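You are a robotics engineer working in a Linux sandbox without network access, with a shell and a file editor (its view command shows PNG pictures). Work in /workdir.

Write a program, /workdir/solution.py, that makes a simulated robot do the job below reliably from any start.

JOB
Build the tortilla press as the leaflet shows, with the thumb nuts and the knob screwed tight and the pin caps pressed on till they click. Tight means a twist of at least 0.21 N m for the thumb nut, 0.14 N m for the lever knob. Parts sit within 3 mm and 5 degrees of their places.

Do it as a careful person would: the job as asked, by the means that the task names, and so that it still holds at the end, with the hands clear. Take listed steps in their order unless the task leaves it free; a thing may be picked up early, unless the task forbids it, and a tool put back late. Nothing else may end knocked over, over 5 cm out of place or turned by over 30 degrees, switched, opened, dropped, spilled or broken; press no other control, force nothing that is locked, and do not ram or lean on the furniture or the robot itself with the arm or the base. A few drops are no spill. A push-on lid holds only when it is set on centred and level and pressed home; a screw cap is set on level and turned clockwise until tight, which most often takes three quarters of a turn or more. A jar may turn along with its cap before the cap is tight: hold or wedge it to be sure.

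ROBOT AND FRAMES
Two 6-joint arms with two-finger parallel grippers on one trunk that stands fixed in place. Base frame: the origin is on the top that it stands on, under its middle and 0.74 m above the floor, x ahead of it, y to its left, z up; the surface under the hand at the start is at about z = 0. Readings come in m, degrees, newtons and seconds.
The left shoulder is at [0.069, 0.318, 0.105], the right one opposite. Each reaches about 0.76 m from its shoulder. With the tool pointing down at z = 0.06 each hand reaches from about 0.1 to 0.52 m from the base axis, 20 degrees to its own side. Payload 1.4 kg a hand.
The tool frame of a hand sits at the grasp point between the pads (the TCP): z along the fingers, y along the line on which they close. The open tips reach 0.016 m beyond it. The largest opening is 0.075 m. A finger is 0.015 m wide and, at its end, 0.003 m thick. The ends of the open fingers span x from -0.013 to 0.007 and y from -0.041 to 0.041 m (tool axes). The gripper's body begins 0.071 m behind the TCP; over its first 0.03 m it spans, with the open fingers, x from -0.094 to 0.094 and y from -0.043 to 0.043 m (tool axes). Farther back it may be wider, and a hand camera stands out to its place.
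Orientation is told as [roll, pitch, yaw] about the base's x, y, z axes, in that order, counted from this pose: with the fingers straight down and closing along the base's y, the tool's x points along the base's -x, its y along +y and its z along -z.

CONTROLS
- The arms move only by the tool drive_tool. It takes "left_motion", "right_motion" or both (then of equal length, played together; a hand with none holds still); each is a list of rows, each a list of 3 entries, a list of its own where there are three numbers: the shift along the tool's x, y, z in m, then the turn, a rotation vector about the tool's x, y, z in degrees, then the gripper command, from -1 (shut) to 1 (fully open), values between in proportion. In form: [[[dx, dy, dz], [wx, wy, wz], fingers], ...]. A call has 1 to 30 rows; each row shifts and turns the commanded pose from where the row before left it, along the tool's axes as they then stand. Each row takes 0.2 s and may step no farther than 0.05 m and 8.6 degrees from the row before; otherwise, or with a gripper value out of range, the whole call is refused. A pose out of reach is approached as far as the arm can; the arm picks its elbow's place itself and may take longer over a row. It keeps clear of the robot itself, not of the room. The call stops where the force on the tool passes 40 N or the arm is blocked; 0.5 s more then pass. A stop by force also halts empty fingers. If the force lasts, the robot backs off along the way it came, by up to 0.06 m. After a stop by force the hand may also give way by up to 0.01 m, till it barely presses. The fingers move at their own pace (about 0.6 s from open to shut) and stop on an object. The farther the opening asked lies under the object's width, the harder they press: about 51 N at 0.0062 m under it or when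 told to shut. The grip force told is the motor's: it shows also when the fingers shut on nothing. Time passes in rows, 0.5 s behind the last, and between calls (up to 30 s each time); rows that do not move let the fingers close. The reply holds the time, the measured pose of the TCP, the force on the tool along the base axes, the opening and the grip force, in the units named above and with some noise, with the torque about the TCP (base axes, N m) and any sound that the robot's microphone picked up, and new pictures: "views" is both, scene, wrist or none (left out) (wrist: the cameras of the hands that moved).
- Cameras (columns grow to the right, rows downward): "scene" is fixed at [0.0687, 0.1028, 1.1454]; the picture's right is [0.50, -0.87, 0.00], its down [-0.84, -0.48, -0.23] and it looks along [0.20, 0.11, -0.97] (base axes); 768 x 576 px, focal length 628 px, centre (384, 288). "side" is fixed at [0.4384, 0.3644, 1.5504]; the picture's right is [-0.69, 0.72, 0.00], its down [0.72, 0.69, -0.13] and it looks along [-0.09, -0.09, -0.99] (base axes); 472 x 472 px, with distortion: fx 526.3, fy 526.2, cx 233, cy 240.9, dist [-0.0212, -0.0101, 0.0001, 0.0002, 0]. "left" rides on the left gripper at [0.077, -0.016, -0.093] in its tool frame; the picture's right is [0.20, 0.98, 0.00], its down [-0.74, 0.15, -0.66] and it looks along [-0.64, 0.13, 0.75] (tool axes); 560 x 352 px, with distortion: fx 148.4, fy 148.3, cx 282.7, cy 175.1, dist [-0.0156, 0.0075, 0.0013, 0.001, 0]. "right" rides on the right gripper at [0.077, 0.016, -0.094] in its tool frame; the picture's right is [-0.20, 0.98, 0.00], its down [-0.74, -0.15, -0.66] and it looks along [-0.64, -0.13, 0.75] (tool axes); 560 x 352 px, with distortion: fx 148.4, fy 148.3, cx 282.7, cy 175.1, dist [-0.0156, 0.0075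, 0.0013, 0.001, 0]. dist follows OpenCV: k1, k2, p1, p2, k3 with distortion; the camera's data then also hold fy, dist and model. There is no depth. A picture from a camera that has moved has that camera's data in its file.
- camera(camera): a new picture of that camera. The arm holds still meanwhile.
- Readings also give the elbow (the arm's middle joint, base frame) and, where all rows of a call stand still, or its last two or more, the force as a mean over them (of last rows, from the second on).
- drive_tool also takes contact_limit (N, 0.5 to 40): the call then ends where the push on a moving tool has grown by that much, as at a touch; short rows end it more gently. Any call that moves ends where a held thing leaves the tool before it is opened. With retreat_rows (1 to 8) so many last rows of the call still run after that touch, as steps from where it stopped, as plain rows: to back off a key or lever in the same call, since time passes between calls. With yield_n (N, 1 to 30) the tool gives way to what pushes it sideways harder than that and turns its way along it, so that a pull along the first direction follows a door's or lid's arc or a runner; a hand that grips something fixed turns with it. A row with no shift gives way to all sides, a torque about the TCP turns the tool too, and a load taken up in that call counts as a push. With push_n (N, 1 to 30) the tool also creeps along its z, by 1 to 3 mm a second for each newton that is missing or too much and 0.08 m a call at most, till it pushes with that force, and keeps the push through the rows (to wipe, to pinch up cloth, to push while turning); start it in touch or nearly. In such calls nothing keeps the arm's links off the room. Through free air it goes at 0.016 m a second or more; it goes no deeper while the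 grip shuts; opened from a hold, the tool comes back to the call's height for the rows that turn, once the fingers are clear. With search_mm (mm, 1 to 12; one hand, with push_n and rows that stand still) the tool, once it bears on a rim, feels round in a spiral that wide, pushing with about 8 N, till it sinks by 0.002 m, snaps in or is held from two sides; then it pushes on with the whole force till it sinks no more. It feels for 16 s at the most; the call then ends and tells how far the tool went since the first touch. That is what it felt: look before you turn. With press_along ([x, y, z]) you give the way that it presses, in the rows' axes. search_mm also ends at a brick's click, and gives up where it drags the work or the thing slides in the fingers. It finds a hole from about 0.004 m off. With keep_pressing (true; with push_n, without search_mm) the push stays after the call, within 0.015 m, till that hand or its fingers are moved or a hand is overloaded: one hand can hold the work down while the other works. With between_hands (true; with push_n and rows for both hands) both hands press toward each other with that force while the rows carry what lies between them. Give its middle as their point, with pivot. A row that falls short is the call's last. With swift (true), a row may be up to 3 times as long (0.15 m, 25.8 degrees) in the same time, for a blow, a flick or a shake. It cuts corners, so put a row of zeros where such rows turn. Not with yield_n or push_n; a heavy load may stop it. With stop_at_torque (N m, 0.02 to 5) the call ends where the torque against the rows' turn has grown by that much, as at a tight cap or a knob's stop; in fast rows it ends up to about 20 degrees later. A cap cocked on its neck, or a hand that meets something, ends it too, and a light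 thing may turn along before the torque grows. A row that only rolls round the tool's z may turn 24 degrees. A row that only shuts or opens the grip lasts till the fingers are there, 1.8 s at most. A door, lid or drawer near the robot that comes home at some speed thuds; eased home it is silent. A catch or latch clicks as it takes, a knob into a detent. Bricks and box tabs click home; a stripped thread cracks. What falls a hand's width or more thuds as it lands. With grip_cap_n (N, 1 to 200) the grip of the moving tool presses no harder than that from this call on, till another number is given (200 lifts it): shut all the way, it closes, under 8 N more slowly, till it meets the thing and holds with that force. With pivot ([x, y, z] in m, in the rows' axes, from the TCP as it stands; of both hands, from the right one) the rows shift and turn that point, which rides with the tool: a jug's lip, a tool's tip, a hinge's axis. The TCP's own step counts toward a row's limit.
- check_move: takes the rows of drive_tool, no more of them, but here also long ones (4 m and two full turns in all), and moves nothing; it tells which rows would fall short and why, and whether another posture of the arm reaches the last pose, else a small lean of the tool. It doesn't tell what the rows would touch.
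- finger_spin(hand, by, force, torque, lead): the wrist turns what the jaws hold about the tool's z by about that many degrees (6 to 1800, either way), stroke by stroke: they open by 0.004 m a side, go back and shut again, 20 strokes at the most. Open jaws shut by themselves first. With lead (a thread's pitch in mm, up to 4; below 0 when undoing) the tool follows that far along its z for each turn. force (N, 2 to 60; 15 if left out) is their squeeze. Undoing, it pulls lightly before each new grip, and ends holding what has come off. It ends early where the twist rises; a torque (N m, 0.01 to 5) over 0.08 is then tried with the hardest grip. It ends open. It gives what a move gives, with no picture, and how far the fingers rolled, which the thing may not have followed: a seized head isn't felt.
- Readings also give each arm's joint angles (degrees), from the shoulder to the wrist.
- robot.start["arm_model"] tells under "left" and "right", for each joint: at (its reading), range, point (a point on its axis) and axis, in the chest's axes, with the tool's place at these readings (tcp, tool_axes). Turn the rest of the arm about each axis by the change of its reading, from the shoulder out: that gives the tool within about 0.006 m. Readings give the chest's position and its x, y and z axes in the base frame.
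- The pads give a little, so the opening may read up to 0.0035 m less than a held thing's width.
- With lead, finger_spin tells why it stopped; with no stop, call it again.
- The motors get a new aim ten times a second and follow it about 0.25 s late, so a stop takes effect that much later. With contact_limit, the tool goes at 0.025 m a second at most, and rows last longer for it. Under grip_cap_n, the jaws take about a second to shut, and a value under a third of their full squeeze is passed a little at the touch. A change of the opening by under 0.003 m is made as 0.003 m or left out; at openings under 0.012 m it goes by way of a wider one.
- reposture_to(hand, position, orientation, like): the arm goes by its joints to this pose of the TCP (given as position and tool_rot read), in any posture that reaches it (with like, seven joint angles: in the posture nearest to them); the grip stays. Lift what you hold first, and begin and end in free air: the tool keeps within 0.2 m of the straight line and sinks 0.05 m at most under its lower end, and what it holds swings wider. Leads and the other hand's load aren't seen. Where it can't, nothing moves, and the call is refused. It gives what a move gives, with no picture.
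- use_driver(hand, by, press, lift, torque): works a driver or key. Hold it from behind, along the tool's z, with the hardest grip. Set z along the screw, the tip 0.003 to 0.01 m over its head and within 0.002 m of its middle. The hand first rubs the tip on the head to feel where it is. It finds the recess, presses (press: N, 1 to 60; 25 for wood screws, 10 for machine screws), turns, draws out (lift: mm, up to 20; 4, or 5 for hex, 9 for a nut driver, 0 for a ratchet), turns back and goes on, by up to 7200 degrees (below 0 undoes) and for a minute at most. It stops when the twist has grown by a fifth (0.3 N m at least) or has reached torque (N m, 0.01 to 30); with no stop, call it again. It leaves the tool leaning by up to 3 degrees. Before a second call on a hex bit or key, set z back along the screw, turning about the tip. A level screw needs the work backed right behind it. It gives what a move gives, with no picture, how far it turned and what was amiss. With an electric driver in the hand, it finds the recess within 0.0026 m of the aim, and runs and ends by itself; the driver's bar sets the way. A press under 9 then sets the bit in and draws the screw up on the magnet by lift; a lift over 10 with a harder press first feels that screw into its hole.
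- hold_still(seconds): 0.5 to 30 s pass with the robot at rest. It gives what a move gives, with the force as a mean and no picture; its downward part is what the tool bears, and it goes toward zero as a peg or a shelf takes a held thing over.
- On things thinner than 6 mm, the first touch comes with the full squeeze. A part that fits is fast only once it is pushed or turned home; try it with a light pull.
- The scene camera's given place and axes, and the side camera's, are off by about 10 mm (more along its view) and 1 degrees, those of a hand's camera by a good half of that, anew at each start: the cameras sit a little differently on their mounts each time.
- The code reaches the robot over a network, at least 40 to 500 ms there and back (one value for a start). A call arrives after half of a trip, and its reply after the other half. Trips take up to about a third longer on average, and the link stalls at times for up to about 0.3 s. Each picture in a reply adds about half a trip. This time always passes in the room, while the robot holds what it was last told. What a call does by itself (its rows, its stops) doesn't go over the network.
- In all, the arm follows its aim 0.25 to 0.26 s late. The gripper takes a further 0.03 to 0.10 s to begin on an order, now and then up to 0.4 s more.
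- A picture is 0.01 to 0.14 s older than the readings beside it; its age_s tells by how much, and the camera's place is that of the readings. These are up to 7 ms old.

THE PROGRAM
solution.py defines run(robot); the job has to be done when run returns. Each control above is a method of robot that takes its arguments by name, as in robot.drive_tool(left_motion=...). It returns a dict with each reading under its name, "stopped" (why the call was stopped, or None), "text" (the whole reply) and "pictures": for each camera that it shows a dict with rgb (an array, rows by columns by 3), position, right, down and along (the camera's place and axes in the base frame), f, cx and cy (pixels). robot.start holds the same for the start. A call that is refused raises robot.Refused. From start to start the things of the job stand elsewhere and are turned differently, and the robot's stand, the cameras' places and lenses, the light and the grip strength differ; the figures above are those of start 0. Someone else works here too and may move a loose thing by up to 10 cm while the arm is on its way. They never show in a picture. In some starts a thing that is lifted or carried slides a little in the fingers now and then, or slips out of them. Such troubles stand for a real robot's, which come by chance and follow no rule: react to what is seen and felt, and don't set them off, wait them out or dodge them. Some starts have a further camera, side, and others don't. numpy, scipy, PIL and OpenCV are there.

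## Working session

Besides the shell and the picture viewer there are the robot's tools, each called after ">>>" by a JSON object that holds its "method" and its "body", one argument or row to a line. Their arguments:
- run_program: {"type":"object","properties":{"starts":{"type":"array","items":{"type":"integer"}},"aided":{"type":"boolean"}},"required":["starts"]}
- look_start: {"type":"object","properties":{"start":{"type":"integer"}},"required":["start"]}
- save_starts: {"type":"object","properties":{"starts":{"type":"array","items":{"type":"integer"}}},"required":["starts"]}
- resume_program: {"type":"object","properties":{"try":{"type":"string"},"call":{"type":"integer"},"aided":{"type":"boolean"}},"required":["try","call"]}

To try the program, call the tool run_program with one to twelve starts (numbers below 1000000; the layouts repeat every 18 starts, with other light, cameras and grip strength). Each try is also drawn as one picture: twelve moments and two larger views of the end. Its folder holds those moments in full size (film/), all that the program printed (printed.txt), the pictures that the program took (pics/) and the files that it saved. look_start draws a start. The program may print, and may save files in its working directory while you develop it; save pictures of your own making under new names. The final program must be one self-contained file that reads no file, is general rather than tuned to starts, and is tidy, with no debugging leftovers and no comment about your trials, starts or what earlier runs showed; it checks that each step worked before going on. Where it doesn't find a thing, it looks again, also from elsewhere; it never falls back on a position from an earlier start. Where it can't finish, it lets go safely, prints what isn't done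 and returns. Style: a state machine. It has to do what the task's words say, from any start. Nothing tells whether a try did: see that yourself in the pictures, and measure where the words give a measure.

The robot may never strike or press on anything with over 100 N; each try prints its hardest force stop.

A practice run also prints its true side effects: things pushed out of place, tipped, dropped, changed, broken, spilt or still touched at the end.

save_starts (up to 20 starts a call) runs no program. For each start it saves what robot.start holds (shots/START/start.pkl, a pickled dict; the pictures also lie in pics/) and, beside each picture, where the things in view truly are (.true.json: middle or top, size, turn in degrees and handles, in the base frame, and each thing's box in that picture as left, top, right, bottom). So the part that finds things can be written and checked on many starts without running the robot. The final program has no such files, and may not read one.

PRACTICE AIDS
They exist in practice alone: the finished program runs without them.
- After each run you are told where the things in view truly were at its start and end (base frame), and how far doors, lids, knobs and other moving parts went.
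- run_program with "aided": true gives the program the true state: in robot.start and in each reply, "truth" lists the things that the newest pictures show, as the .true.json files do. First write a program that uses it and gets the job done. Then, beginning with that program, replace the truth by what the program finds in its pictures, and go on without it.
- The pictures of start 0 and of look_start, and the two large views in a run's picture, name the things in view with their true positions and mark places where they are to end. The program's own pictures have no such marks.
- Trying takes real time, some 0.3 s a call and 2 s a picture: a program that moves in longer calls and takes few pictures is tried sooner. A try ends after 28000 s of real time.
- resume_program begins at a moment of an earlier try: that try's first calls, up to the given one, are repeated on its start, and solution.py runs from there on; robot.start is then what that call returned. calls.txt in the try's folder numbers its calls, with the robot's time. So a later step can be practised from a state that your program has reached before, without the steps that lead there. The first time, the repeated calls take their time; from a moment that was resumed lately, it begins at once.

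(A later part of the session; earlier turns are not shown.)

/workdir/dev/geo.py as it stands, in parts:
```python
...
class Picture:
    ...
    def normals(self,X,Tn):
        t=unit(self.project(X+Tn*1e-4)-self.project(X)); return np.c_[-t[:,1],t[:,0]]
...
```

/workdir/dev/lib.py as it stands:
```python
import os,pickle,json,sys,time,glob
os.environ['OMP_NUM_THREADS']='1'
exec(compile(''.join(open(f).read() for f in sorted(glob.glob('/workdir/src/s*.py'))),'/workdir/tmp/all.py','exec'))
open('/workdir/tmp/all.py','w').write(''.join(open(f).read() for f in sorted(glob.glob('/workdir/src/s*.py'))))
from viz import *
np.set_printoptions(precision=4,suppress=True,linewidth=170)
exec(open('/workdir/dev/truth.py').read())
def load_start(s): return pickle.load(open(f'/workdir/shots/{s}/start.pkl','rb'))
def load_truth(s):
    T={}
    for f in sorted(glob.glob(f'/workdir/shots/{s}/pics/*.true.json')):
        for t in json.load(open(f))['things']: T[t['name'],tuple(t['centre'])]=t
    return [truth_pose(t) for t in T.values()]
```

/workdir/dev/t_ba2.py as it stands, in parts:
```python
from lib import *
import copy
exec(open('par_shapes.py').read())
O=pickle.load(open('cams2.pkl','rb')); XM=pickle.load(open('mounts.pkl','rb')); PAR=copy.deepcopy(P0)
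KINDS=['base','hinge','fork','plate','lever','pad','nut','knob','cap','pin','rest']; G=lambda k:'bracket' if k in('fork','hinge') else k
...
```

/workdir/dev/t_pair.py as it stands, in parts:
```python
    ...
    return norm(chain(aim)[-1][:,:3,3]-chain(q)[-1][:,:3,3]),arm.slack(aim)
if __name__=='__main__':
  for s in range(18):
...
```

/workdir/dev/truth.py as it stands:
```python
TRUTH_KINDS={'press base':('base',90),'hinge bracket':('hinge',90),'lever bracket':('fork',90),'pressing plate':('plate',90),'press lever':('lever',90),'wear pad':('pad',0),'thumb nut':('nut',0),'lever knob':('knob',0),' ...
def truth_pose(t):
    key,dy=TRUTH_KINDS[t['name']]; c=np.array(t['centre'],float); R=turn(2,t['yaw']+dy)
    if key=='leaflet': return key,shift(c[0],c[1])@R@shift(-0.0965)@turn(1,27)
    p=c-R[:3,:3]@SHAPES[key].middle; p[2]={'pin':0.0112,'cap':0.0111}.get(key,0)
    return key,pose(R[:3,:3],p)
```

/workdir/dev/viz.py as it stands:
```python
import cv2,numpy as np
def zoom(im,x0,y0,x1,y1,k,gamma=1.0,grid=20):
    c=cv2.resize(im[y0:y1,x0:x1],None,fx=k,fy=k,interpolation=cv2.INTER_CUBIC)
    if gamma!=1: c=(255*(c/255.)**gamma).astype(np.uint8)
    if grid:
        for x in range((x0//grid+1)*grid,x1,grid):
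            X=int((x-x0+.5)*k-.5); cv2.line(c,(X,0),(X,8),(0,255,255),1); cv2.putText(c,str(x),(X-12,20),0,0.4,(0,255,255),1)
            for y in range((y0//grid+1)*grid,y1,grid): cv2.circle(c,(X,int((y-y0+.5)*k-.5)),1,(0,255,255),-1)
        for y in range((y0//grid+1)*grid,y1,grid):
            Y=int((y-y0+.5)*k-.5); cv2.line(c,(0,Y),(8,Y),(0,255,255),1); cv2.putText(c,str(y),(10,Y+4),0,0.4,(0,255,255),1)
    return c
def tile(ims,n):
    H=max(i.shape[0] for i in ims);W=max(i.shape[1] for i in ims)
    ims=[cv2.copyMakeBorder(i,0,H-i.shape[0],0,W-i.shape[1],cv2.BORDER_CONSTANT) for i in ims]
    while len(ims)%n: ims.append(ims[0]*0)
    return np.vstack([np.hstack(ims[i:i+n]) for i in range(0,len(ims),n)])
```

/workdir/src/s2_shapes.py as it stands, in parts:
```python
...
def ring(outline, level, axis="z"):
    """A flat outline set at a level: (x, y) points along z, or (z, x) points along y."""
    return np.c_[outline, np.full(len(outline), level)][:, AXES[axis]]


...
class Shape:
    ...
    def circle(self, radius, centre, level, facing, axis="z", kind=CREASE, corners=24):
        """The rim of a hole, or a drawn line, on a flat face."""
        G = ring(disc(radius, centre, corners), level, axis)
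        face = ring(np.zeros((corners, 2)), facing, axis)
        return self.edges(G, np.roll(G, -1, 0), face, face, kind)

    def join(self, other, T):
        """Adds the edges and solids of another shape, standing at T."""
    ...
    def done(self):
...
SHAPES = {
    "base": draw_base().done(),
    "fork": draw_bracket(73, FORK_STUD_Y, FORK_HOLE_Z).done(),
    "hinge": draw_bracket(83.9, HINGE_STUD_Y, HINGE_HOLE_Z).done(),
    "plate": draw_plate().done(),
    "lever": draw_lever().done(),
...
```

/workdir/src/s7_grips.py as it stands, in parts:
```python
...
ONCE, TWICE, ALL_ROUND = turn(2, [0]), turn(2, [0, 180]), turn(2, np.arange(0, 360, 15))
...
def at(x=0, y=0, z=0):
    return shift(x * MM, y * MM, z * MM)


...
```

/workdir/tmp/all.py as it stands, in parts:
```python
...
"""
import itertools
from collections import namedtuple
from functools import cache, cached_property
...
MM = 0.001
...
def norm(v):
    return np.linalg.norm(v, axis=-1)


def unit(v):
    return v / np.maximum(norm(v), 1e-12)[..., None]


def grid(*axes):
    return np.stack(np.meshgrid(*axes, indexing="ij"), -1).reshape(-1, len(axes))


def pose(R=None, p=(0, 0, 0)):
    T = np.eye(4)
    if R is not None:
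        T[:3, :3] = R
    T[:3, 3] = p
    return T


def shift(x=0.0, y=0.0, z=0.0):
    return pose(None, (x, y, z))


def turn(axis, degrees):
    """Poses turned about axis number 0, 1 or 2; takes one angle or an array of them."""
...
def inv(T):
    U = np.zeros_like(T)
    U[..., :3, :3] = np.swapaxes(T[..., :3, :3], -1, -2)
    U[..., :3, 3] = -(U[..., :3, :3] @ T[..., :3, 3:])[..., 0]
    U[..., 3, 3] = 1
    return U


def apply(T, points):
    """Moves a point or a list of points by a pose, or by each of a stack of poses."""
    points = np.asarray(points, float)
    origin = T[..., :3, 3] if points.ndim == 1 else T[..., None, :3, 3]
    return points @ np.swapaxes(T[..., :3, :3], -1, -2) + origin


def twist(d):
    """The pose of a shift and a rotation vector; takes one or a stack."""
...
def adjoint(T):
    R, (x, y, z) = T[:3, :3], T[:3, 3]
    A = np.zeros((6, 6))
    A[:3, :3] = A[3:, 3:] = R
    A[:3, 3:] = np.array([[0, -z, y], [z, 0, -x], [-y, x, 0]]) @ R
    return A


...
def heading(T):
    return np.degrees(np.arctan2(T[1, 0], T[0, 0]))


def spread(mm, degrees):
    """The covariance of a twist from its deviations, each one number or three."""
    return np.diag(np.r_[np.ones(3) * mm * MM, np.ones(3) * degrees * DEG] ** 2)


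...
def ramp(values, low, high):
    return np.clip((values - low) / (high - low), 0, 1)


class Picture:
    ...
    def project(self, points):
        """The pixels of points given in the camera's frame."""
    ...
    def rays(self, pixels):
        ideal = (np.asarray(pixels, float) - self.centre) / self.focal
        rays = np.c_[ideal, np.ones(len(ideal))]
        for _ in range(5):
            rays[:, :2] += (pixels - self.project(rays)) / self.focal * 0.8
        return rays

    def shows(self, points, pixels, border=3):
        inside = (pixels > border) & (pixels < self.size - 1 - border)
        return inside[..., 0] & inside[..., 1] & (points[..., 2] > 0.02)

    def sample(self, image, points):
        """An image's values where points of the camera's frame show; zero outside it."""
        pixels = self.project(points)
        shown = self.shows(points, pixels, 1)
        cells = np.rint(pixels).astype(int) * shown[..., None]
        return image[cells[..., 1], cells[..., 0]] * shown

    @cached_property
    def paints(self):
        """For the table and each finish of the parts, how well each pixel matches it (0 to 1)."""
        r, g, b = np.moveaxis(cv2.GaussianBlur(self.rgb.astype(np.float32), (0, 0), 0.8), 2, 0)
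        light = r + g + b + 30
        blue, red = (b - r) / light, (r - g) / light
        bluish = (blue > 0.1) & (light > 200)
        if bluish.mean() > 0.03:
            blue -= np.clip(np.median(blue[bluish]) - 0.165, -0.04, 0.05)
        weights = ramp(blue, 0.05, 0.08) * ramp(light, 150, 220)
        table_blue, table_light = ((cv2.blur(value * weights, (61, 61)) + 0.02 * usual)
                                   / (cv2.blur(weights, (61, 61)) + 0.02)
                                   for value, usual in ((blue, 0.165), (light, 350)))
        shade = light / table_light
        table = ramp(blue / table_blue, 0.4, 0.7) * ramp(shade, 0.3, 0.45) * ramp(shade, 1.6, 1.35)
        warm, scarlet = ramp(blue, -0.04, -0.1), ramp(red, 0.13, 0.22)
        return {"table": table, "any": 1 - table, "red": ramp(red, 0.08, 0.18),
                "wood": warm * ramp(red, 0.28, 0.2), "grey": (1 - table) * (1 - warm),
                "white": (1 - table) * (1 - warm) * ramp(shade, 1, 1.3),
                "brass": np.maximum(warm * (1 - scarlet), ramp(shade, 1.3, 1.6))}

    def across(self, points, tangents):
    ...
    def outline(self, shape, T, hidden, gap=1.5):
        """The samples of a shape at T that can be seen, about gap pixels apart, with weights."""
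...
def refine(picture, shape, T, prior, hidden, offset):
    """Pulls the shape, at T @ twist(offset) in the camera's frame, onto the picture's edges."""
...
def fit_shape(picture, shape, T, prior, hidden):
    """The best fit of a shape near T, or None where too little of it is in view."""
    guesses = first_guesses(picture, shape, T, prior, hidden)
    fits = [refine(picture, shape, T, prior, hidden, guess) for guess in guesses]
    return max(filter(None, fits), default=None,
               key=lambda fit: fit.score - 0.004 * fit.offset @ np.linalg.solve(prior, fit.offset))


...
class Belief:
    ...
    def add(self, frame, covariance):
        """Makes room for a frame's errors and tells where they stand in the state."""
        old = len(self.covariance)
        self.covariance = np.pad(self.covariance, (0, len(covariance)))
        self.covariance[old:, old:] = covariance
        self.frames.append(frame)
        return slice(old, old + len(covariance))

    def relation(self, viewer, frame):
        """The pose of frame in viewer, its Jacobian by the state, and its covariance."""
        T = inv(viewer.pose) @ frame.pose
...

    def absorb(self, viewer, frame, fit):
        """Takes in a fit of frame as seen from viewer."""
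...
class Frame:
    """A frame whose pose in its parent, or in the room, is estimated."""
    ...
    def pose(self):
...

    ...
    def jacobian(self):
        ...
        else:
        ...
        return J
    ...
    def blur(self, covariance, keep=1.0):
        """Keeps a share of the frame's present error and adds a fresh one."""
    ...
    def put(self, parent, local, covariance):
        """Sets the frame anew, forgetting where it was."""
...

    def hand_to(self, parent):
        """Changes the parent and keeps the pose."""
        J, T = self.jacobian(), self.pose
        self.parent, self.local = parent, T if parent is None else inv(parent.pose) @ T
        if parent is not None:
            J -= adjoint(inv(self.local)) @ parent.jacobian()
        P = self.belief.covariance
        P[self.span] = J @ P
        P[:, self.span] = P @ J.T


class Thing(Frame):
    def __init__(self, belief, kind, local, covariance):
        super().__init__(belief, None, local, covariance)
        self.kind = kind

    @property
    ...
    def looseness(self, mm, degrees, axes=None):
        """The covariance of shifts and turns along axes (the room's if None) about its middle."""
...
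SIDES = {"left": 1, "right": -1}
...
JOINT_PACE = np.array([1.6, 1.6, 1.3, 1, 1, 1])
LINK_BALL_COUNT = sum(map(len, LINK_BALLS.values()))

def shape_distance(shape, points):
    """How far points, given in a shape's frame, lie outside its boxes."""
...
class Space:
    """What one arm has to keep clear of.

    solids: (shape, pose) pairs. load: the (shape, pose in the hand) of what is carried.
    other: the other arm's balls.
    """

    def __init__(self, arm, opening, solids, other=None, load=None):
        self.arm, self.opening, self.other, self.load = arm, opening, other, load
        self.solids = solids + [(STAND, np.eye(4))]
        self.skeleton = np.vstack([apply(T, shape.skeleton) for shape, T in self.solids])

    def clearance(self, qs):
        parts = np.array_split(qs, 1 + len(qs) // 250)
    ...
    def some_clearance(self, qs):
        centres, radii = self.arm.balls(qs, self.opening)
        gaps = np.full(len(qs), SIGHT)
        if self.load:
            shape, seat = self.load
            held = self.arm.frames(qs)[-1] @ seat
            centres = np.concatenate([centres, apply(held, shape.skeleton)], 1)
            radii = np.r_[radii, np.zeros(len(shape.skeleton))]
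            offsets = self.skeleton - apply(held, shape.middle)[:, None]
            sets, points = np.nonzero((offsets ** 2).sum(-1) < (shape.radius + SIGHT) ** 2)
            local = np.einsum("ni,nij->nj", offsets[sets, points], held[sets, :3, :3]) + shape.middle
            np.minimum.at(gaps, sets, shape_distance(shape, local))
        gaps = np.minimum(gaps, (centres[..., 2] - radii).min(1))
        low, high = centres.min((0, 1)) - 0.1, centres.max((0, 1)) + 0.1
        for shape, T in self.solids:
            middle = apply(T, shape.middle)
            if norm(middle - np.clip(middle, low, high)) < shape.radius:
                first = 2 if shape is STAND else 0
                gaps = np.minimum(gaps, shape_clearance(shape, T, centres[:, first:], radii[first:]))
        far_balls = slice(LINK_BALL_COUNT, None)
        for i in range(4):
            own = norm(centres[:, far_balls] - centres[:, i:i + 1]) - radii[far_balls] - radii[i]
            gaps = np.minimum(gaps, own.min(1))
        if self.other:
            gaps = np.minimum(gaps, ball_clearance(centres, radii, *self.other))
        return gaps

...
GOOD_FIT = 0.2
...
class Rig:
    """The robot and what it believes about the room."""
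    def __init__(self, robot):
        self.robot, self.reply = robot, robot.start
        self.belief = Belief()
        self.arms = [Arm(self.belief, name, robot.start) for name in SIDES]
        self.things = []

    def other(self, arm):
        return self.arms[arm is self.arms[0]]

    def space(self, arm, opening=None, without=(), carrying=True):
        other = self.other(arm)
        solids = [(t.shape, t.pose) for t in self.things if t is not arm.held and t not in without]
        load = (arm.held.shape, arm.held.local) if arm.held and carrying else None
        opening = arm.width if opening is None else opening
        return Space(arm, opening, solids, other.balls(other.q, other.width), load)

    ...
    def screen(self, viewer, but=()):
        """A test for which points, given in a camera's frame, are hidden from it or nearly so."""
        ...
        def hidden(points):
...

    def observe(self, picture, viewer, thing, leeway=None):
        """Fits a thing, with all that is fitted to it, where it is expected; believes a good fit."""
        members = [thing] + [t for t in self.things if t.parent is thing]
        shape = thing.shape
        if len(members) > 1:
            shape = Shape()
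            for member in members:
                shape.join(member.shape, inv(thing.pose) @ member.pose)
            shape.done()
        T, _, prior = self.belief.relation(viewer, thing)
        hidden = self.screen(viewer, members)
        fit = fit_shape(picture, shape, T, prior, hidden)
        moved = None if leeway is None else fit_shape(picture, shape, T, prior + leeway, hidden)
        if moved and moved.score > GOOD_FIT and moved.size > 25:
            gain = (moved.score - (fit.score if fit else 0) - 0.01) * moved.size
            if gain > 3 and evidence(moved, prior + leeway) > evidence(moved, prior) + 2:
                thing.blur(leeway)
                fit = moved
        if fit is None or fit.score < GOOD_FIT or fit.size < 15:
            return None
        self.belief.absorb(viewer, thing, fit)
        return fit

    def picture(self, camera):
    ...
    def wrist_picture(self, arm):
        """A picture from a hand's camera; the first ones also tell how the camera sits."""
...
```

```bash
cd /workdir/src; for i in 1 2 3 4 5 6 7 8; do f=$(ls s${i}_*); mv $f s0${f:1}; done; mv s9_skills.py s10_skills.py
cat > s09_search.py <<'E'
# ---------------------------------------------------------------------------------------------
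# Finding the parts
# ---------------------------------------------------------------------------------------------

Guise = namedtuple("Guise", "count paint lying yaws")
GUISES = {
    "base": Guise(1, "wood", shift(), range(-90, 90, 10)),
    "plate": Guise(1, "wood", shift(), range(0, 360, 10)),
    "leaflet": Guise(1, "white", turn(1, 27), range(-42, 43, 6)),
    "lever": Guise(1, "red", shift(), range(0, 180, 5)),
    "hinge": Guise(1, "grey", shift(), range(0, 180, 9)),
    "fork": Guise(1, "grey", shift(), range(0, 180, 9)),
    "rest": Guise(1, "wood", shift(), range(0, 180, 10)),
    "pad": Guise(1, "white", shift(), range(0, 180, 15)),
    "knob": Guise(1, "red", shift(), range(0, 360, 360)),
    "nut": Guise(4, "brass", shift(), range(0, 360, 360)),
    "pin": Guise(2, "grey", at(z=11.2), range(0, 360, 12)),
    "cap": Guise(2, "red", at(z=11.1), range(-60, 90, 30)),
}
RIVALS = (("base", "plate"), ("leaflet",), ("lever", "hinge", "fork", "rest", "pad"), ("knob", "nut", "pin", "cap"))
TABLE_AREA = (np.array([-0.08, -0.9]), np.array([0.85, 0.9]))
MATCH, SURE_FIT = 0.45, 0.3


@cache
def probes(kind):
    """Points inside a part as it lies, and two rings round it: on the table and at its top."""
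    shape, lying = SHAPES[kind], GUISES[kind].lying
    points = np.random.default_rng(0).uniform(shape.low, shape.high, (4000, 3))
    inner = np.any([(points @ normals.T < offsets - 1 * MM).all(1) for normals, offsets, *_ in shape.solids], 0)
    body = apply(lying, shape.points)
    hull = cv2.convexHull(body[:, :2].astype(np.float32), clockwise=False)[:, 0]
    sides = np.roll(hull, -1, 0) - hull
    ends = np.cumsum(norm(sides))
    marks = np.linspace(0, ends[-1], 32, endpoint=False)
    i = np.searchsorted(ends, marks)
    along = unit(sides[i])
    rim = hull[i] + sides[i] - along * (ends[i] - marks)[:, None]
    rim += along[:, ::-1] * (1, -1) * (0.005 + 0.03 * shape.radius)
    return np.vstack([apply(lying, points[inner][:48]), ring(rim, 0), ring(rim, body[:, 2].max())])


def stands(spots):
    """Poses on the table from rows of x, y and yaw."""
    poses = turn(2, spots[:, 2])
    poses[:, :2, 3] = spots[:, :2]
    return poses


class Search:
    """Looks through one picture for parts of the right colour and outline with table round them."""

    def __init__(self, picture, camera, hidden):
        self.picture, self.into, self.eye = picture, inv(camera), camera[:3, 3]
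        columns, rows = (np.arange(2, size, 4) for size in picture.size)
        self.rays = picture.rays(grid(rows, columns)[:, ::-1])
        fall = -self.rays @ camera[2, :3]
        covered = hidden(self.rays * (camera[2, 3] / np.maximum(fall, 0.1))[:, None]) | (fall < 0.1)
        covered = cv2.dilate(covered.reshape(len(rows), -1).astype(np.uint8), np.ones((3, 3)))
        self.free = 1 - cv2.resize(covered, tuple(picture.size), interpolation=cv2.INTER_NEAREST)

    def match(self, kind, poses):
        """For each pose: the share of the part in free view, how much of it has its paint, and a score."""
        results = []
        for some in np.array_split(poses, 1 + len(poses) // 1000):
            points = apply(self.into @ some, probes(kind))
            cells = self.picture.cells(points)
            free = self.free[cells] * (cells[0] > 0)
            paint, table = (self.picture.paints[name][cells] * free for name in (GUISES[kind].paint, "table"))
            shown = free[:, :-64].mean(1)
            painted = paint[:, :-64].mean(1) / np.maximum(shown, 0.01)
            round_it = np.maximum(table[:, -64:-32], table[:, -32:])
            known = np.maximum(np.minimum(free[:, -64:-32], free[:, -32:]), round_it)
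            clear = (round_it + 0.6 * (1 - known)).mean(1)
            results.append(np.c_[shown, painted, painted * clear * ramp(shown, 0.2, 0.8)])
        return np.vstack(results).T

    def candidates(self, kind, count):
        """The best places for a kind of part, as (score, pose on the table) pairs."""
        shape, guise = SHAPES[kind], GUISES[kind]
        step = np.clip(np.sort(shape.high - shape.low)[1] / 5, 0.004, 0.02)
        centre = probes(kind)[:-64].mean(0)
        places = grid(*(np.arange(a, b, step) for a, b in zip(*TABLE_AREA)), [centre[2]])
        far = norm(places - self.eye)
        cells = self.picture.cells(apply(self.into, places))
        good = (self.picture.paints["table"][cells] < 0.6) & (self.free[cells] > 0) & (cells[0] > 0)
        good &= (self.eye[2] > 0.4 * far) & (self.picture.focal[0] * np.sort(shape.high - shape.low)[1] > 8 * far)
        painted = cv2.dilate(self.picture.paints[guise.paint], np.ones((5, 5)))[cells] > 0.5
        places = places[good & painted]
        spots = np.c_[np.repeat(places[:, :2], len(guise.yaws), 0), np.tile(guise.yaws, len(places))]
        spots[:, :2] -= apply(turn(2, spots[:, 2]), centre)[:, :2]
        scores = self.match(kind, stands(spots))[2]
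        found = []
        while len(found) < count and len(spots) and scores.max() > 0.6 * MATCH:
            spot = spots[scores.argmax()]
            scores[norm(spots[:, :2] - spot[:2]) < max(0.6 * shape.radius, 0.016)] = 0
            for share in (0.5, 0.25):
                near = spot + grid(*[(0, -1, 1, -2, 2)] * 3) * share * (step, step, guise.yaws.step % 360)
                values = self.match(kind, stands(near))[2]
                spot = near[values > values.max() - 0.01].mean(0)
            found.append((values.max(), stands(spot[None])[0]))
        return found
E
python - <<'E'
def sub(f,a,b):
    s=open(f).read(); assert a in s,(f,a); open(f,'w').write(s.replace(a,b))
sub('s03_vision.py','''    def sample(self, image, points):
        """An image's values where points of the camera's frame show; zero outside it."""
        pixels = self.project(points)
        shown = self.shows(points, pixels, 1)
        cells = np.rint(pixels).astype(int) * shown[..., None]
        return image[cells[..., 1], cells[..., 0]] * shown
''','''    def cells(self, points):
        """The rows and columns in which points of the camera's frame show; zero if they don't."""
        pixels = self.project(points)
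        cells = np.rint(pixels).astype(int) * self.shows(points, pixels, 1)[..., None]
        return cells[..., 1], cells[..., 0]
''')
E
cd ../dev; sed -i "s/if key=='leaflet': return key,.*/if key=='leaflet': return key,shift(c[0],c[1])@R@shift(-0.0965)@turn(1,27)/" truth.py
cat > t_s1.py <<'E'
from lib import *
class Fake:
    def __init__(s,st): s.start=st
def cam_frame(rig,p): return Frame(rig.belief,None,p.stated_pose,spread((10,10,15),1))
for s in map(int,sys.argv[1:]):
    st=load_start(s); rig=Rig(Fake(st)); p=Picture(st['pictures']['scene']); v=cam_frame(rig,p); truth=load_truth(s)
    t0=time.time(); S=Search(p,v.pose,rig.screen(v)); print('start',s,f'{time.time()-t0:.2f}')
    for k in GUISES:
        t0=time.time(); c=S.candidates(k,GUISES[k].count+1); out=[]
        for sc,T in c:
            T=T@GUISES[k].lying; m=apply(T,SHAPES[k].middle)
            d,kk,tt=min(((norm(apply(t,SHAPES[kk].middle)-m),kk,t) for kk,t in truth),key=lambda x:x[0])
            out.append(f"{sc:.2f}:{kk if d<0.045 else '-'}"+(f"({(heading(T)-heading(tt)+90)%180-90:.0f})" if kk==k and d<.045 else ''))
        print(f'  {k} {time.time()-t0:.1f}s',*out,end=';')
    print()
E
python t_s1.py 0 1 4 8 13
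```

```text
start 0 0.34
  base 0.2s 0.98:base(1) 0.52:-;  plate 0.2s 0.74:- 0.72:base;  leaflet 0.2s 0.54:- 0.51:-;  lever 0.2s 0.42:lever(2) 0.31:-;  hinge 0.8s 0.86:fork 0.71:-;  fork 0.2s 0.89:fork(-1) 0.73:-;  rest 1.5s 0.88:- 0.88:-;  pad 1.2s 0.98:pad(-2) 0.76:-;  knob 0.0s 0.97:knob(-52) 0.63:cap;  nut 0.2s 1.00:nut(-71) 1.00:nut(-38) 1.00:nut(29) 0.72:- 0.77:nut(70);  pin 4.2s 0.96:nut 0.95:pin(-68) 0.94:pin(-60);  cap 0.0s 1.00:cap(4) 1.00:cap(1) 0.53:knob;
start 1 0.26
  base 0.1s 0.75:plate 0.74:base(-2);  plate 0.1s 0.95:plate(3) 0.75:base;  leaflet 0.1s 0.61:- 0.58:-;  lever 0.2s 0.58:- 0.43:-;  hinge 0.8s 0.74:- 0.74:hinge(-13);  fork 0.3s 0.76:hinge 0.66:-;  rest 1.8s 0.82:rest(4) 0.69:lever;  pad 1.1s 0.76:- 0.67:-;  knob 0.0s 0.43:lever 0.46:lever;  nut 0.2s 1.00:nut(84) 1.00:nut(-79) 0.66:- 0.55:rest 0.54:rest;  pin 5.1s 0.93:pin(-57) 0.95:rest 0.89:-;  cap 0.1s 0.53:lever 0.43:lever 0.39:lever;
start 4 0.25
  base 0.1s 0.80:base(-2) 0.61:-;  plate 0.2s 0.69:- 0.55:-;  leaflet 0.1s 0.60:- 0.51:-;  lever 0.1s;  hinge 0.6s 0.82:fork 0.71:-;  fork 0.2s 0.90:fork(-4) 0.68:-;  rest 1.4s 0.77:- 0.78:rest(0);  pad 0.8s 0.96:pad(-1) 0.73:pad(0);  knob 0.0s 1.00:knob(-1) 0.66:cap;  nut 0.1s 1.00:nut(49) 1.00:nut(-74) 0.97:nut(7) 0.99:nut(-63) 0.65:pin;  pin 3.1s 0.94:- 0.93:- 0.89:pad;  cap 0.1s 1.00:cap(0) 1.00:cap(0) 0.66:knob;
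start 8 0.26
  base 0.1s 0.75:plate 0.51:-;  plate 0.1s 1.00:plate(2) 0.82:plate(-1);  leaflet 0.2s 0.62:- 0.53:-;  lever 0.3s 0.64:lever(0) 0.46:-;  hinge 0.8s 0.96:fork 1.00:hinge(0);  fork 0.3s 1.00:hinge 0.95:fork(-4);  rest 1.1s 0.90:- 0.76:-;  pad 1.0s 0.99:pad(-0) 0.76:-;  knob 0.0s 1.00:knob(85) 0.77:cap;  nut 0.1s 1.00:nut(-12) 1.00:nut(-34) 1.00:nut(-7) 0.99:nut(30) 0.65:-;  pin 5.1s 0.96:- 0.93:pin(60) 0.87:-;  cap 0.1s 1.00:cap(-2) 1.00:cap(2) 0.61:knob;
start 13 0.23
  base 0.1s 0.87:base(-5) 0.76:plate;  plate 0.1s 0.99:plate(2) 0.75:-;  leaflet 0.1s 0.61:- 0.57:-;  lever 0.2s 0.33:knob;  hinge 0.4s 0.96:hinge(1) 0.94:-;  fork 0.1s 0.99:hinge 0.89:fork(-2);  rest 1.2s 0.61:- 0.57:-;  pad 0.5s 0.80:hinge 0.74:hinge;  knob 0.0s 1.00:knob(0) 1.00:knob(0);  nut 0.1s 0.99:nut(-73) 0.62:- 0.57:- 0.55:- 0.57:-;  pin 3.1s 0.96:- 0.95:- 0.93:-;  cap 0.1s 1.00:cap(-55) 1.00:cap(-13) 0.78:knob;
```

```bash
cd /workdir/dev; export OMP_NUM_THREADS=1; cat > t_c2.py <<'E'
from lib import *
class Fake:
    def __init__(s,st): s.start=st
res={}
for s in range(18):
    st=load_start(s); rig=Rig(Fake(st)); truth=load_truth(s)
    for cam in('scene','side'):
        if cam not in st['pictures']: continue
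        p=Picture(st['pictures'][cam]); v=Frame(rig.belief,None,p.stated_pose,spread((10,10,15),1)); rig.things=[]
        for k,T in truth:
            th=Thing(rig.belief,k,T,spread(0.01,0.01)); th.blur(th.looseness((1,1,0.1),(0.05,0.05,0.5))); rig.things.append(th)
        for th in sorted(rig.things,key=lambda t:-t.shape.radius):
            f=rig.observe(p,v,th); th.fit=f
        r,g,b=np.moveaxis(cv2.GaussianBlur(p.rgb.astype(np.float32),(0,0),0.8),2,0); light=r+g+b+30
        tl=np.median(light[p.paints['table']>0.9])
        for th in rig.things:
            if not th.fit: continue
            pts=apply(inv(v.pose)@th.pose@inv(GUISES[th.kind].lying),probes(th.kind)[:-64]); h=rig.screen(v,[th])(pts); c=p.cells(pts[~h])
            if (~h).mean()>0.8: res.setdefault(th.kind,[]).append((s,cam[1],np.median(((b-r)/light)[c]),np.median(((r-g)/light)[c]),np.median(light[c])/tl,p.paints[GUISES[th.kind].paint][c].mean(),th.fit.score,th.fit.size))
for k,v in res.items():
    a=np.array([x[2:] for x in v]); print(k,len(v))
    for i,n in enumerate(('blue','red','shade','paint','fit','size')): print('   ',n,np.percentile(a[:,i],[0,10,50,90,100]).round(2),end='')
    print(); print('    worst',[(x[0],x[1],round(float(x[5]),2)) for x in sorted(v,key=lambda x:x[5])[:4]])
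E
python t_c2.py
```

```text
base 24
    blue [-0.24 -0.23 -0.2  -0.14 -0.11]    red [0.04 0.07 0.09 0.11 0.13]    shade [0.93 1.11 1.22 1.29 1.32]    paint [0.98 0.98 1.   1.   1.  ]    fit [0.53 0.55 0.61 0.66 0.69]    size [284.4  293.34 383.3  583.36 766.54]
    worst [(13, 'c', 0.98), (4, 'c', 0.98), (7, 'c', 0.98), (11, 'c', 0.98)]
hinge 21
    blue [-0.04 -0.02  0.01  0.03  0.06]    red [-0.04 -0.02 -0.01  0.    0.02]    shade [0.98 1.07 1.56 1.91 2.04]    paint [0.82 0.96 1.   1.   1.  ]    fit [0.41 0.51 0.7  0.75 0.76]    size [ 67.2 101.6 156.  227.9 304.6]
    worst [(3, 'i', 0.82), (12, 'c', 0.93), (6, 'c', 0.96), (16, 'c', 0.97)]
fork 30
    blue [-0.04  0.01  0.05  0.1   0.15]    red [-0.07 -0.05 -0.03 -0.    0.02]    shade [0.31 0.34 0.46 0.71 0.88]    paint [0.59 0.63 0.86 0.95 0.99]    fit [0.42 0.49 0.53 0.55 0.6 ]    size [ 72.6   94.16 155.   220.04 242.8 ]
    worst [(9, 'c', 0.59), (11, 'c', 0.6), (12, 'i', 0.63), (15, 'i', 0.63)]
pin 61
    blue [-0.03 -0.01  0.02  0.05  0.09]    red [-0.05 -0.04 -0.02  0.    0.02]    shade [0.35 0.38 0.54 0.69 0.81]    paint [0.74 0.87 0.94 0.98 1.  ]    fit [0.21 0.27 0.37 0.46 0.57]    size [15.6 18.  34.4 57.2 71.8]
    worst [(15, 'i', 0.74), (13, 'i', 0.82), (0, 'i', 0.84), (13, 'i', 0.85)]
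pad 23
    blue [-0.04 -0.03 -0.01  0.02  0.04]    red [-0.03 -0.02 -0.    0.    0.02]    shade [1.07 1.66 1.84 1.97 1.99]    paint [0.71 0.87 0.95 0.98 1.  ]    fit [0.64 0.67 0.72 0.8  0.82]    size [ 36.8   43.24  65.6  108.76 148.  ]
    worst [(5, 'i', 0.71), (11, 'c', 0.81), (7, 'c', 0.87), (6, 'i', 0.88)]
lever 20
    blue [-0.25 -0.22 -0.18 -0.14 -0.05]    red [0.04 0.1  0.12 0.15 0.18]    shade [0.59 0.63 0.66 0.86 0.91]    paint [0.   0.19 0.38 0.65 0.87]    fit [0.49 0.5  0.57 0.63 0.69]    size [ 67.6   93.2  121.1  306.88 348.  ]
    worst [(2, 'i', 0.0), (12, 'c', 0.19), (4, 'i', 0.19), (2, 'c', 0.25)]
nut 110
    blue [-0.33 -0.32 -0.26 -0.05 -0.  ]    red [-0.    0.    0.07  0.1   0.12]    shade [0.59 0.7  0.96 1.81 2.07]    paint [0.28 0.85 0.98 1.   1.  ]    fit [0.35 0.57 0.65 0.72 0.77]    size [15.2  19.2  24.4  35.04 51.2 ]
    worst [(12, 'i', 0.28), (4, 'i', 0.46), (9, 'i', 0.48), (4, 'i', 0.64)]
cap 45
    blue [-0.4  -0.38 -0.32 -0.24 -0.1 ]    red [0.13 0.24 0.32 0.38 0.39]    shade [0.5  0.74 0.83 0.98 1.05]    paint [0.57 0.92 0.99 1.   1.  ]    fit [0.33 0.36 0.42 0.5  0.52]    size [15.2  16.88 24.   42.68 59.2 ]
    worst [(2, 'i', 0.57), (6, 'i', 0.88), (1, 'i', 0.89), (14, 'i', 0.9)]
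knob 31
    blue [-0.41 -0.4  -0.35 -0.3  -0.26]    red [0.28 0.3  0.34 0.39 0.4 ]    shade [0.64 0.67 0.83 0.97 0.98]    paint [0.94 0.99 1.   1.   1.  ]    fit [0.42 0.59 0.65 0.75 0.79]    size [16.  23.4 28.8 39.  49. ]
    worst [(6, 'i', 0.94), (11, 'i', 0.98), (5, 'i', 0.98), (3, 'i', 0.99)]
rest 26
    blue [-0.23 -0.21 -0.18 -0.13 -0.07]    red [0.04 0.06 0.09 0.11 0.12]    shade [0.61 0.7  1.07 1.18 1.27]    paint [0.84 0.92 1.   1.   1.  ]    fit [0.3  0.43 0.52 0.58 0.63]    size [ 29.4  36.6  59.9  94.5 118. ]
    worst [(15, 'i', 0.84), (5, 'i', 0.88), (0, 'i', 0.89), (1, 'i', 0.94)]
plate 17
    blue [-0.25 -0.25 -0.22 -0.18 -0.16]    red [0.08 0.08 0.11 0.12 0.13]    shade [0.61 0.68 0.96 1.08 1.1 ]    paint [0.92 0.97 1.   1.   1.  ]    fit [0.41 0.46 0.54 0.65 0.69]    size [211.   246.76 304.6  554.85 656.67]
    worst [(12, 'c', 0.92), (0, 'i', 0.96), (16, 'c', 0.97), (6, 'c', 0.98)]
```

```bash
cd /workdir/src; export OMP_NUM_THREADS=1; python - <<'E'
def sub(f,a,b):
    s=open(f).read(); assert a in s,(f,a); open(f,'w').write(s.replace(a,b))
sub('s03_vision.py','''        warm, scarlet = ramp(blue, -0.04, -0.1), ramp(red, 0.13, 0.22)
        return {"table": table, "any": 1 - table, "red": ramp(red, 0.08, 0.18),
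                "wood": warm * ramp(red, 0.28, 0.2), "grey": (1 - table) * (1 - warm),
                "white": (1 - table) * (1 - warm) * ramp(shade, 1, 1.3),
                "brass": np.maximum(warm * (1 - scarlet), ramp(shade, 1.3, 1.6))}
''','''        warm = ramp(blue, -0.04, -0.1)
        grey = (1 - table) * (1 - warm)
        return {"table": table, "red": ramp(red, 0.12, 0.2), "wood": warm * ramp(red, 0.28, 0.2),
                "dark": np.maximum(grey * ramp(shade, 1.1, 0.85), (1 - warm) * ramp(shade, 0.6, 0.45)),
                "light": grey * ramp(shade, 0.7, 1),
                "brass": np.maximum(warm * ramp(red, 0.22, 0.13), ramp(shade, 1.3, 1.6))}
''')
f='s09_search.py'
for k,p in(('leaflet','light'),('lever','wood'),('hinge','light'),('fork','dark'),('pad','light'),('pin','dark')):
    import re
    s=open(f).read(); s=re.sub(r'("%s": Guise\(\d, )"\w+"'%k,r'\1"%s"'%p,s); open(f,'w').write(s)
sub(f,'''            painted = paint[:, :-64].mean(1) / np.maximum(shown, 0.01)
''','''            painted = (paint + free - table)[:, :-64].mean(1) / np.maximum(shown, 0.01) - 1
''')
sub(f,'''        """For each pose: the share of the part in free view, how much of it has its paint, and a score."""
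        results = []''','''        """For each pose on the table, how much it looks as if the part lay there."""
        scores = []''')
sub(f,'''            results.append(np.c_[shown, painted, painted * clear * ramp(shown, 0.2, 0.8)])
        return np.vstack(results).T''','''            scores.append(painted * clear * ramp(shown, 0.2, 0.8))
        return np.concatenate(scores)''')
sub(f,'stands(spots))[2]','stands(spots))')
sub(f,'stands(near))[2]','stands(near))')
sub('s04_belief.py','''    def hand_to(self, parent):''','''    def rebase(self, T):
        """Takes another frame, which stands at T in this one, for its own."""
        A, P = adjoint(inv(T)), self.belief.covariance
        self.local = self.local @ T
        P[self.span] = A @ P[self.span]
        P[:, self.span] = P[:, self.span] @ A.T

    def hand_to(self, parent):''')
sub('s04_belief.py','''    def __init__(self, belief, kind, local, covariance):
        super().__init__(belief, None, local, covariance)
        self.kind = kind
''','''    """proof counts the marks seen that tell its one end from the other."""

    def __init__(self, belief, kind):
        super().__init__(belief, None, shift(), spread(0.01, 0.01))
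        self.kind, self.proof = kind, 0.0
''')
sub('s01_math.py','import itertools\n','import copy\nimport itertools\n')
sub('s08_rig.py','''    def observe(self, picture, viewer, thing, leeway=None):
        """Fits a thing, with all that is fitted to it, where it is expected; believes a good fit."""''','''    def observe(self, picture, viewer, thing, leeway=None, plausible=lambda T: True):
        """Fits a thing, with all that is fitted to it, where it is expected; believes a good fit."""''')
sub('s08_rig.py','''        if moved and moved.score > GOOD_FIT and moved.size > 25:''','''        if moved and moved.score > GOOD_FIT and moved.size > 25 and plausible(T @ twist(moved.offset)):''')
sub('s08_rig.py','''fit.size < 15:
            return None''','''fit.size < 15 or not plausible(T @ twist(fit.offset)):
            return None''')
E
cat >> s09_search.py <<'E'


@cache
def marks(kind):
    """The edges of a part that would lie elsewhere if it were turned end for end."""
    shape = copy.copy(SHAPES[kind])
    odd = cKDTree(apply(turn(2, 180), shape.points)).query(shape.points)[0] > 2 * MM
    shape.samples = [np.vstack(shape.samples)[odd]]
    return shape.done()


class Finder(Rig):
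    def __init__(self, robot):
        super().__init__(robot)
        self.missing = [Thing(self.belief, kind) for kind, guise in GUISES.items() for _ in range(guise.count)]
        self.fixed_cameras = {name: Frame(self.belief, None, Picture(data).stated_pose, spread((10, 10, 15), 1))
                              for name, data in robot.start["pictures"].items() if name not in SIDES}

    def forget(self, thing):
        self.things.remove(thing)
        self.missing.append(thing)

    def doubt(self, viewer, thing):
        """How far, across the line of sight, a thing may lie from where a camera expects it."""
        T, _, covariance = self.belief.relation(viewer, thing)
        sight = unit(inv(T)[:3, 3] - thing.shape.middle)
        A = (np.eye(3) - np.outer(sight, sight)) @ adjoint(pose(None, -thing.shape.middle))[:3]
        return np.sqrt(np.trace(A @ covariance @ A.T))

    def recheck(self, picture, viewer, thing, leeway=None):
        """Measures a thing that lies on the table; forgets it if its place is bare."""
        hidden, guise = self.screen(viewer, [thing]), GUISES[thing.kind]
        inside = apply(inv(guise.lying), probes(thing.kind)[:-64])

        def share(paint, T):
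            points = apply(T, inside)
            cells = picture.cells(points)
            shown = (cells[0] > 0) & ~hidden(points)
            return picture.paints[paint][cells][shown].sum() / max(shown.sum(), 1), shown.mean()

        doubt, T = self.doubt(viewer, thing), inv(viewer.pose) @ thing.pose
        if doubt > 0.006 + 0.6 * thing.shape.radius or share("table", T)[1] < 0.15:
            return None
        fit = self.observe(picture, viewer, thing, leeway, lambda T: share(guise.paint, T)[0] > 0.4)
        if fit:
            self.tell_ends(picture, viewer, thing)
        elif doubt < 0.3 * thing.shape.radius and np.prod(share("table", T)) > 0.5:
            self.forget(thing)
        return fit

    def tell_ends(self, picture, viewer, thing):
        """Weighs the marks that tell one end of a thing from the other, and turns it round if they say so."""
        if thing.kind in TWO_ENDED and thing.proof < 4 * PROVEN:
            T, hidden = inv(viewer.pose) @ thing.pose, self.screen(viewer, [thing])
            for sign, U in zip((1, -1), T @ TWICE):
                fit = refine(picture, marks(thing.kind), U, spread(0.3, 0.1), hidden, np.zeros(6))
                if fit:
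                    thing.proof += sign * (fit.score - 0.22) * fit.size
            if thing.proof < -1:
                thing.rebase(TWICE[1])
                thing.proof = -thing.proof

    def crowded(self, thing, viewer):
        """Whether a thing would lie in another, or could be one of its kind that is known already."""
        points = apply(thing.pose @ inv(GUISES[thing.kind].lying), probes(thing.kind)[:-64])
        for other in self.things:
            if (shape_distance(other.shape, apply(inv(other.pose), points)) < 0).mean() > 0.2:
                return True
            if other.kind == thing.kind and norm(other.centre - thing.centre) < 0.015 + 2.5 * self.doubt(viewer, other):
                return True
        return False

    def try_place(self, picture, viewer, thing, stand):
        """Sets a missing thing where the search puts it; gives its fit there if that is good."""
        guise = GUISES[thing.kind]
        thing.put(None, stand @ guise.lying, spread(0.01, 0.01))
        tilt = 3 if thing.kind == "leaflet" else 0.05
        thing.blur(thing.looseness((60, 60, 0.15), (0.05, tilt, 0.4 * guise.yaws.step)))
        if self.crowded(thing, viewer):
            return None
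        T, _, prior = self.belief.relation(viewer, thing)
        sight = unit(inv(T)[:3, 3] - thing.shape.middle)
        located = np.pad(np.eye(3) - np.outer(sight, sight), (0, 3)) / (0.002 + 0.04 * thing.shape.radius) ** 2
        fit = fit_shape(picture, thing.shape, T, np.linalg.inv(np.linalg.inv(prior) + located), self.screen(viewer))
        return fit if fit and fit.score > SURE_FIT and fit.size > 15 else None

    def scan(self, picture, viewer):
        """Checks the known things in a picture, and looks through it for the missing ones."""
        for thing in sorted(self.things, key=lambda t: (t.kind == "leaflet", -t.shape.radius)):
            if thing.parent is None:
                self.recheck(picture, viewer, thing)
        search = Search(picture, viewer.pose, self.screen(viewer))
        for kinds in RIVALS:
            offers = []
            for kind in kinds:
                wanted = [thing for thing in self.missing if thing.kind == kind]
                for score, stand in search.candidates(kind, len(wanted) + 2) if wanted else ():
                    fit = score > MATCH and self.try_place(picture, viewer, wanted[0], stand)
                    if fit:
                        offers.append((score + fit.score, kind, stand))
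            for _, kind, stand in sorted(offers, key=lambda offer: -offer[0]):
                thing = next((thing for thing in self.missing if thing.kind == kind), None)
                fit = thing and self.try_place(picture, viewer, thing, stand)
                if fit:
                    self.belief.absorb(viewer, thing, fit)
                    self.missing.remove(thing)
                    self.things.append(thing)
                    thing.proof = 0.0
                    self.tell_ends(picture, viewer, thing)
            if offers:
                search = Search(picture, viewer.pose, self.screen(viewer))
        self.note_table(picture, viewer, search)

    def note_table(self, picture, viewer, search):
        """Walls may stand at the table's edges: widens the free room to the table that is surely there."""
        table = cv2.erode(((picture.paints["table"] > 0.7) & (search.free > 0)).astype(np.uint8), np.ones((5, 5)))
        rays = search.rays[table[2::4, 2::4].ravel() > 0]
        J = viewer.jacobian()
        errors = 2 * np.linalg.cholesky(J @ self.belief.covariance @ J.T).T
        reaches = []
        for camera in viewer.pose @ twist(np.vstack([errors, -errors])):
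            ways = rays @ camera[:3, :3].T
            ways = ways[ways[:, 2] < -0.35 * norm(ways)]
            if len(ways) < 50:
                return
            points = camera[:3, 3] - ways * camera[2, 3] / ways[:, 2:]
            reaches.append(np.sort(points @ WALL_WAYS.T, 0)[-8])
        self.walls = np.maximum(self.walls, np.min(reaches, 0))
E
python - <<'E'
def sub(f,a,b):
    s=open(f).read(); assert a in s,(f,a); open(f,'w').write(s.replace(a,b))
sub('s09_search.py','MATCH, SURE_FIT = 0.45, 0.3\n','MATCH, SURE_FIT = 0.45, 0.3\nTWO_ENDED, PROVEN = ("base", "lever", "cap"), 4.0\n')
sub('s06_space.py','LINK_BALL_COUNT =','WALL_WAYS = np.array([X, Y, -Y])\nLINK_BALL_COUNT =')
sub('s06_space.py','''    other: the other arm's balls.
''','''    walls: how far they stand along WALL_WAYS. other: the other arm's balls.
''')
sub('s06_space.py','''solids, other=None, load=None):
        self.arm, self.opening, self.other, self.load = arm, opening, other, load''','''solids, walls, other=None, load=None):
        self.arm, self.opening, self.walls, self.other, self.load = arm, opening, walls, other, load''')
sub('s06_space.py','''        low, high = centres.min((0, 1)) - 0.1''','''        gaps = np.minimum(gaps, (self.walls - centres @ WALL_WAYS.T - radii[:, None]).min((1, 2)))
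        low, high = centres.min((0, 1)) - 0.1''')
sub('s08_rig.py','''        self.things = []
''','''        self.things = []
        balls = [arm.balls(arm.q, arm.width) for arm in self.arms]
        self.walls = np.max([(centres @ WALL_WAYS.T + radii[:, None]).max(0) for centres, radii in balls], 0)
''')
sub('s08_rig.py','Space(arm, opening, solids, other.balls','Space(arm, opening, solids, self.walls, other.balls')
E
cd ../dev; cat > t_s2.py <<'E'
from lib import *
class Fake:
    def __init__(s,st): s.start=st
    def camera(s,camera): return s.cur
def report(rig,truth,tag,t0,verbose=True):
    out=[]; used=set()
    b=[t for t in rig.things if t.kind=='base']; tb=[t for k,t in truth if k=='base'][0]
    for t in rig.things:
        if t.kind=='leaflet': out.append(f"leaflet@{((t.centre-tb[:3,3])/MM).round()[:2].astype(int).tolist()},{heading(t.pose):.0f},{np.degrees(np.arctan2(t.pose[0,2],t.pose[2,2])):.0f}"); continue
        d,i=min((norm(apply(T,t.shape.middle)-t.centre) if k==t.kind else 9,i) for i,(k,T) in enumerate(truth))
        per=180 if t.kind in('hinge','fork','pad','rest') else 360
        e=(heading(t.pose)-heading(truth[i][1])+per/2)%per-per/2 if t.kind not in('nut','knob') else 0
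        if d>0.045 or i in used: out.append(f'FALSE {t.kind}@{(t.centre[:2]/MM).round()}')
        elif abs(e)>12 or (verbose and t.kind in TWO_ENDED): out.append(f"{t.kind}:{e:.0f}/p{t.proof:.0f}")
        used.add(i)
    print(tag,f'{time.time()-t0:.0f}s','missing',' '.join(t.kind for t in rig.missing),'|',*out,'walls',(rig.walls/MM).round().astype(int).tolist(),'base y',round(tb[1,3]/MM),flush=True)
def see(rig,c,r):
    rig.robot.cur=r
    if c in SIDES: a=rig.arms[c=='right']; p=rig.wrist_picture(a); v=a.camera
    else: p=rig.picture(c); v=rig.fixed_cameras[c]
    rig.scan(p,v); return p,v
def draw(rig,p,v,k=1):
    im=cv2.resize(p.rgb[...,::-1],None,fx=k,fy=k,interpolation=cv2.INTER_CUBIC)
    for t in rig.things:
        U=inv(v.pose)@t.pose; i,_=p.outline(t.shape,U,rig.screen(v,[t]),gap=2)
        for u in p.project(apply(U,t.shape.points[i])): cv2.circle(im,(int((u[0]+.5)*k),int((u[1]+.5)*k)),0,(0,255,0),-1)
        c=apply(U,t.shape.middle); u=p.project(c)
        if p.shows(c,u): cv2.putText(im,t.kind,(int(u[0]*k)+6,int(u[1]*k)-6),0,0.4,(0,255,255),1)
    w=rig.walls; line=np.vstack([np.linspace(a,b,200) for a,b in(((0,w[1],0),(w[0],w[1],0)),((w[0],w[1],0),(w[0],-w[2],0)),((w[0],-w[2],0),(0,-w[2],0)))]); c=apply(inv(v.pose),line); u=p.project(c)
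    for x in u[p.shows(c,u)]: cv2.circle(im,(int(x[0]*k),int(x[1]*k)),1,(0,0,255),-1)
    return im
if __name__=='__main__':
  ims=[]
  for s in map(int,sys.argv[1:]):
    st=load_start(s); rig=Finder(Fake(st)); truth=load_truth(s); t0=time.time()
    for c in('scene','side','left','right'):
        if c in st['pictures']:
            p,v=see(rig,c,st)
            if c=='scene': ps=p
    report(rig,truth,s,t0); cv2.imwrite(f'/workdir/tmp/s{s}.png',draw(rig,ps,rig.fixed_cameras['scene']))
E
(python t_s2.py 0 1 2 3 4 5 6 7 8 > ../tmp/o1.txt 2>&1 &  python t_s2.py 9 10 11 12 13 14 15 16 17 > ../tmp/o2.txt 2>&1; wait); cat ../tmp/o1.txt ../tmp/o2.txt
```

```text
0 8s missing pin pin cap | base:1/p22 FALSE plate@[310. 643.] leaflet@[255, -51],1,32 lever:1/p5 cap:-0/p0 walls [722, 948, 432] base y 250
1 14s missing leaflet pin pin cap | base:-0/p23 lever:0/p2 cap:1/p2 walls [718, 446, 926] base y -252
2 13s missing leaflet pin pin | lever:1/p3 base:-0/p9 cap:-1/p6 cap:-2/p5 walls [738, 843, 531] base y 164
3 13s missing fork pin pin cap | base:0/p16 leaflet@[454, -368],1,22 lever:-0/p13 cap:2/p2 plate:-179/p0 walls [722, 831, 535] base y 158
4 10s missing pin pin | base:-0/p22 leaflet@[485, -80],1,29 cap:-4/p0 cap:-3/p1 lever:1/p15 FALSE hinge@[ 316. -668.] walls [716, 732, 635] base y 55
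5 16s missing leaflet pin pin cap | base:1/p21 cap:2/p1 lever:1/p2 walls [677, 698, 677] base y -4
6 11s missing leaflet | plate:-179/p0 base:1/p18 lever:1/p3 cap:2/p2 cap:-0/p1 walls [714, 676, 709] base y -45
7 13s missing pin pin cap | base:0/p18 cap:-1/p5 leaflet@[453, -489],-0,29 lever:0/p1 walls [708, 826, 537] base y 138
8 12s missing pin pin | lever:-0/p12 cap:0/p0 cap:0/p0 base:0/p6 leaflet@[280, 1],0,31 walls [728, 947, 441] base y 255
9 12s missing leaflet pin pin | base:1/p15 lever:1/p1 cap:-2/p7 cap:-4/p0 walls [674, 789, 583] base y 97
10 13s missing pin pin | leaflet@[351, 323],-49,10 lever:1/p6 base:2/p16 cap:-5/p0 cap:1/p4 walls [720, 636, 733] base y -62
11 7s missing pin pin cap | base:0/p9 leaflet@[260, -98],-0,33 FALSE hinge@[ 615. -557.] cap:-0/p7 lever:-0/p2 walls [729, 839, 531] base y 155
12 10s missing pin pin | base:-1/p27 plate:179/p0 leaflet@[266, -30],-4,31 lever:-1/p2 cap:-1/p0 cap:-0/p4 walls [724, 643, 723] base y -45
13 11s missing leaflet nut pin pin | base:0/p18 cap:-0/p3 lever:-0/p4 cap:-2/p0 FALSE pad@[661. 263.] walls [728, 733, 640] base y 42
14 15s missing nut pin | lever:0/p9 cap:-1/p4 base:-0/p7 cap:-104/p0 leaflet@[293, -180],-49,8 walls [731, 940, 440] base y 242
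15 17s missing leaflet lever hinge pin pin rest | base:-1/p20 plate:179/p0 cap:-2/p4 cap:-7/p0 FALSE pad@[194. 362.] walls [672, 709, 678] base y -23
16 8s missing pin | lever:-0/p4 cap:-1/p0 base:-0/p13 leaflet@[453, -443],0,28 cap:-0/p1 walls [725, 638, 730] base y -66
17 7s missing hinge pin | base:0/p14 leaflet@[458, -377],0,26 lever:0/p6 cap:-1/p3 cap:1/p-0 walls [714, 920, 442] base y 238
```

```bash
cd /workdir/dev; python - <<'E'
from viz import *
cv2.imwrite('/workdir/tmp/a.png',tile([cv2.imread(f'/workdir/tmp/s{s}.png') for s in (0,6,13,15)],2))
E
```

```text
(no output)
```

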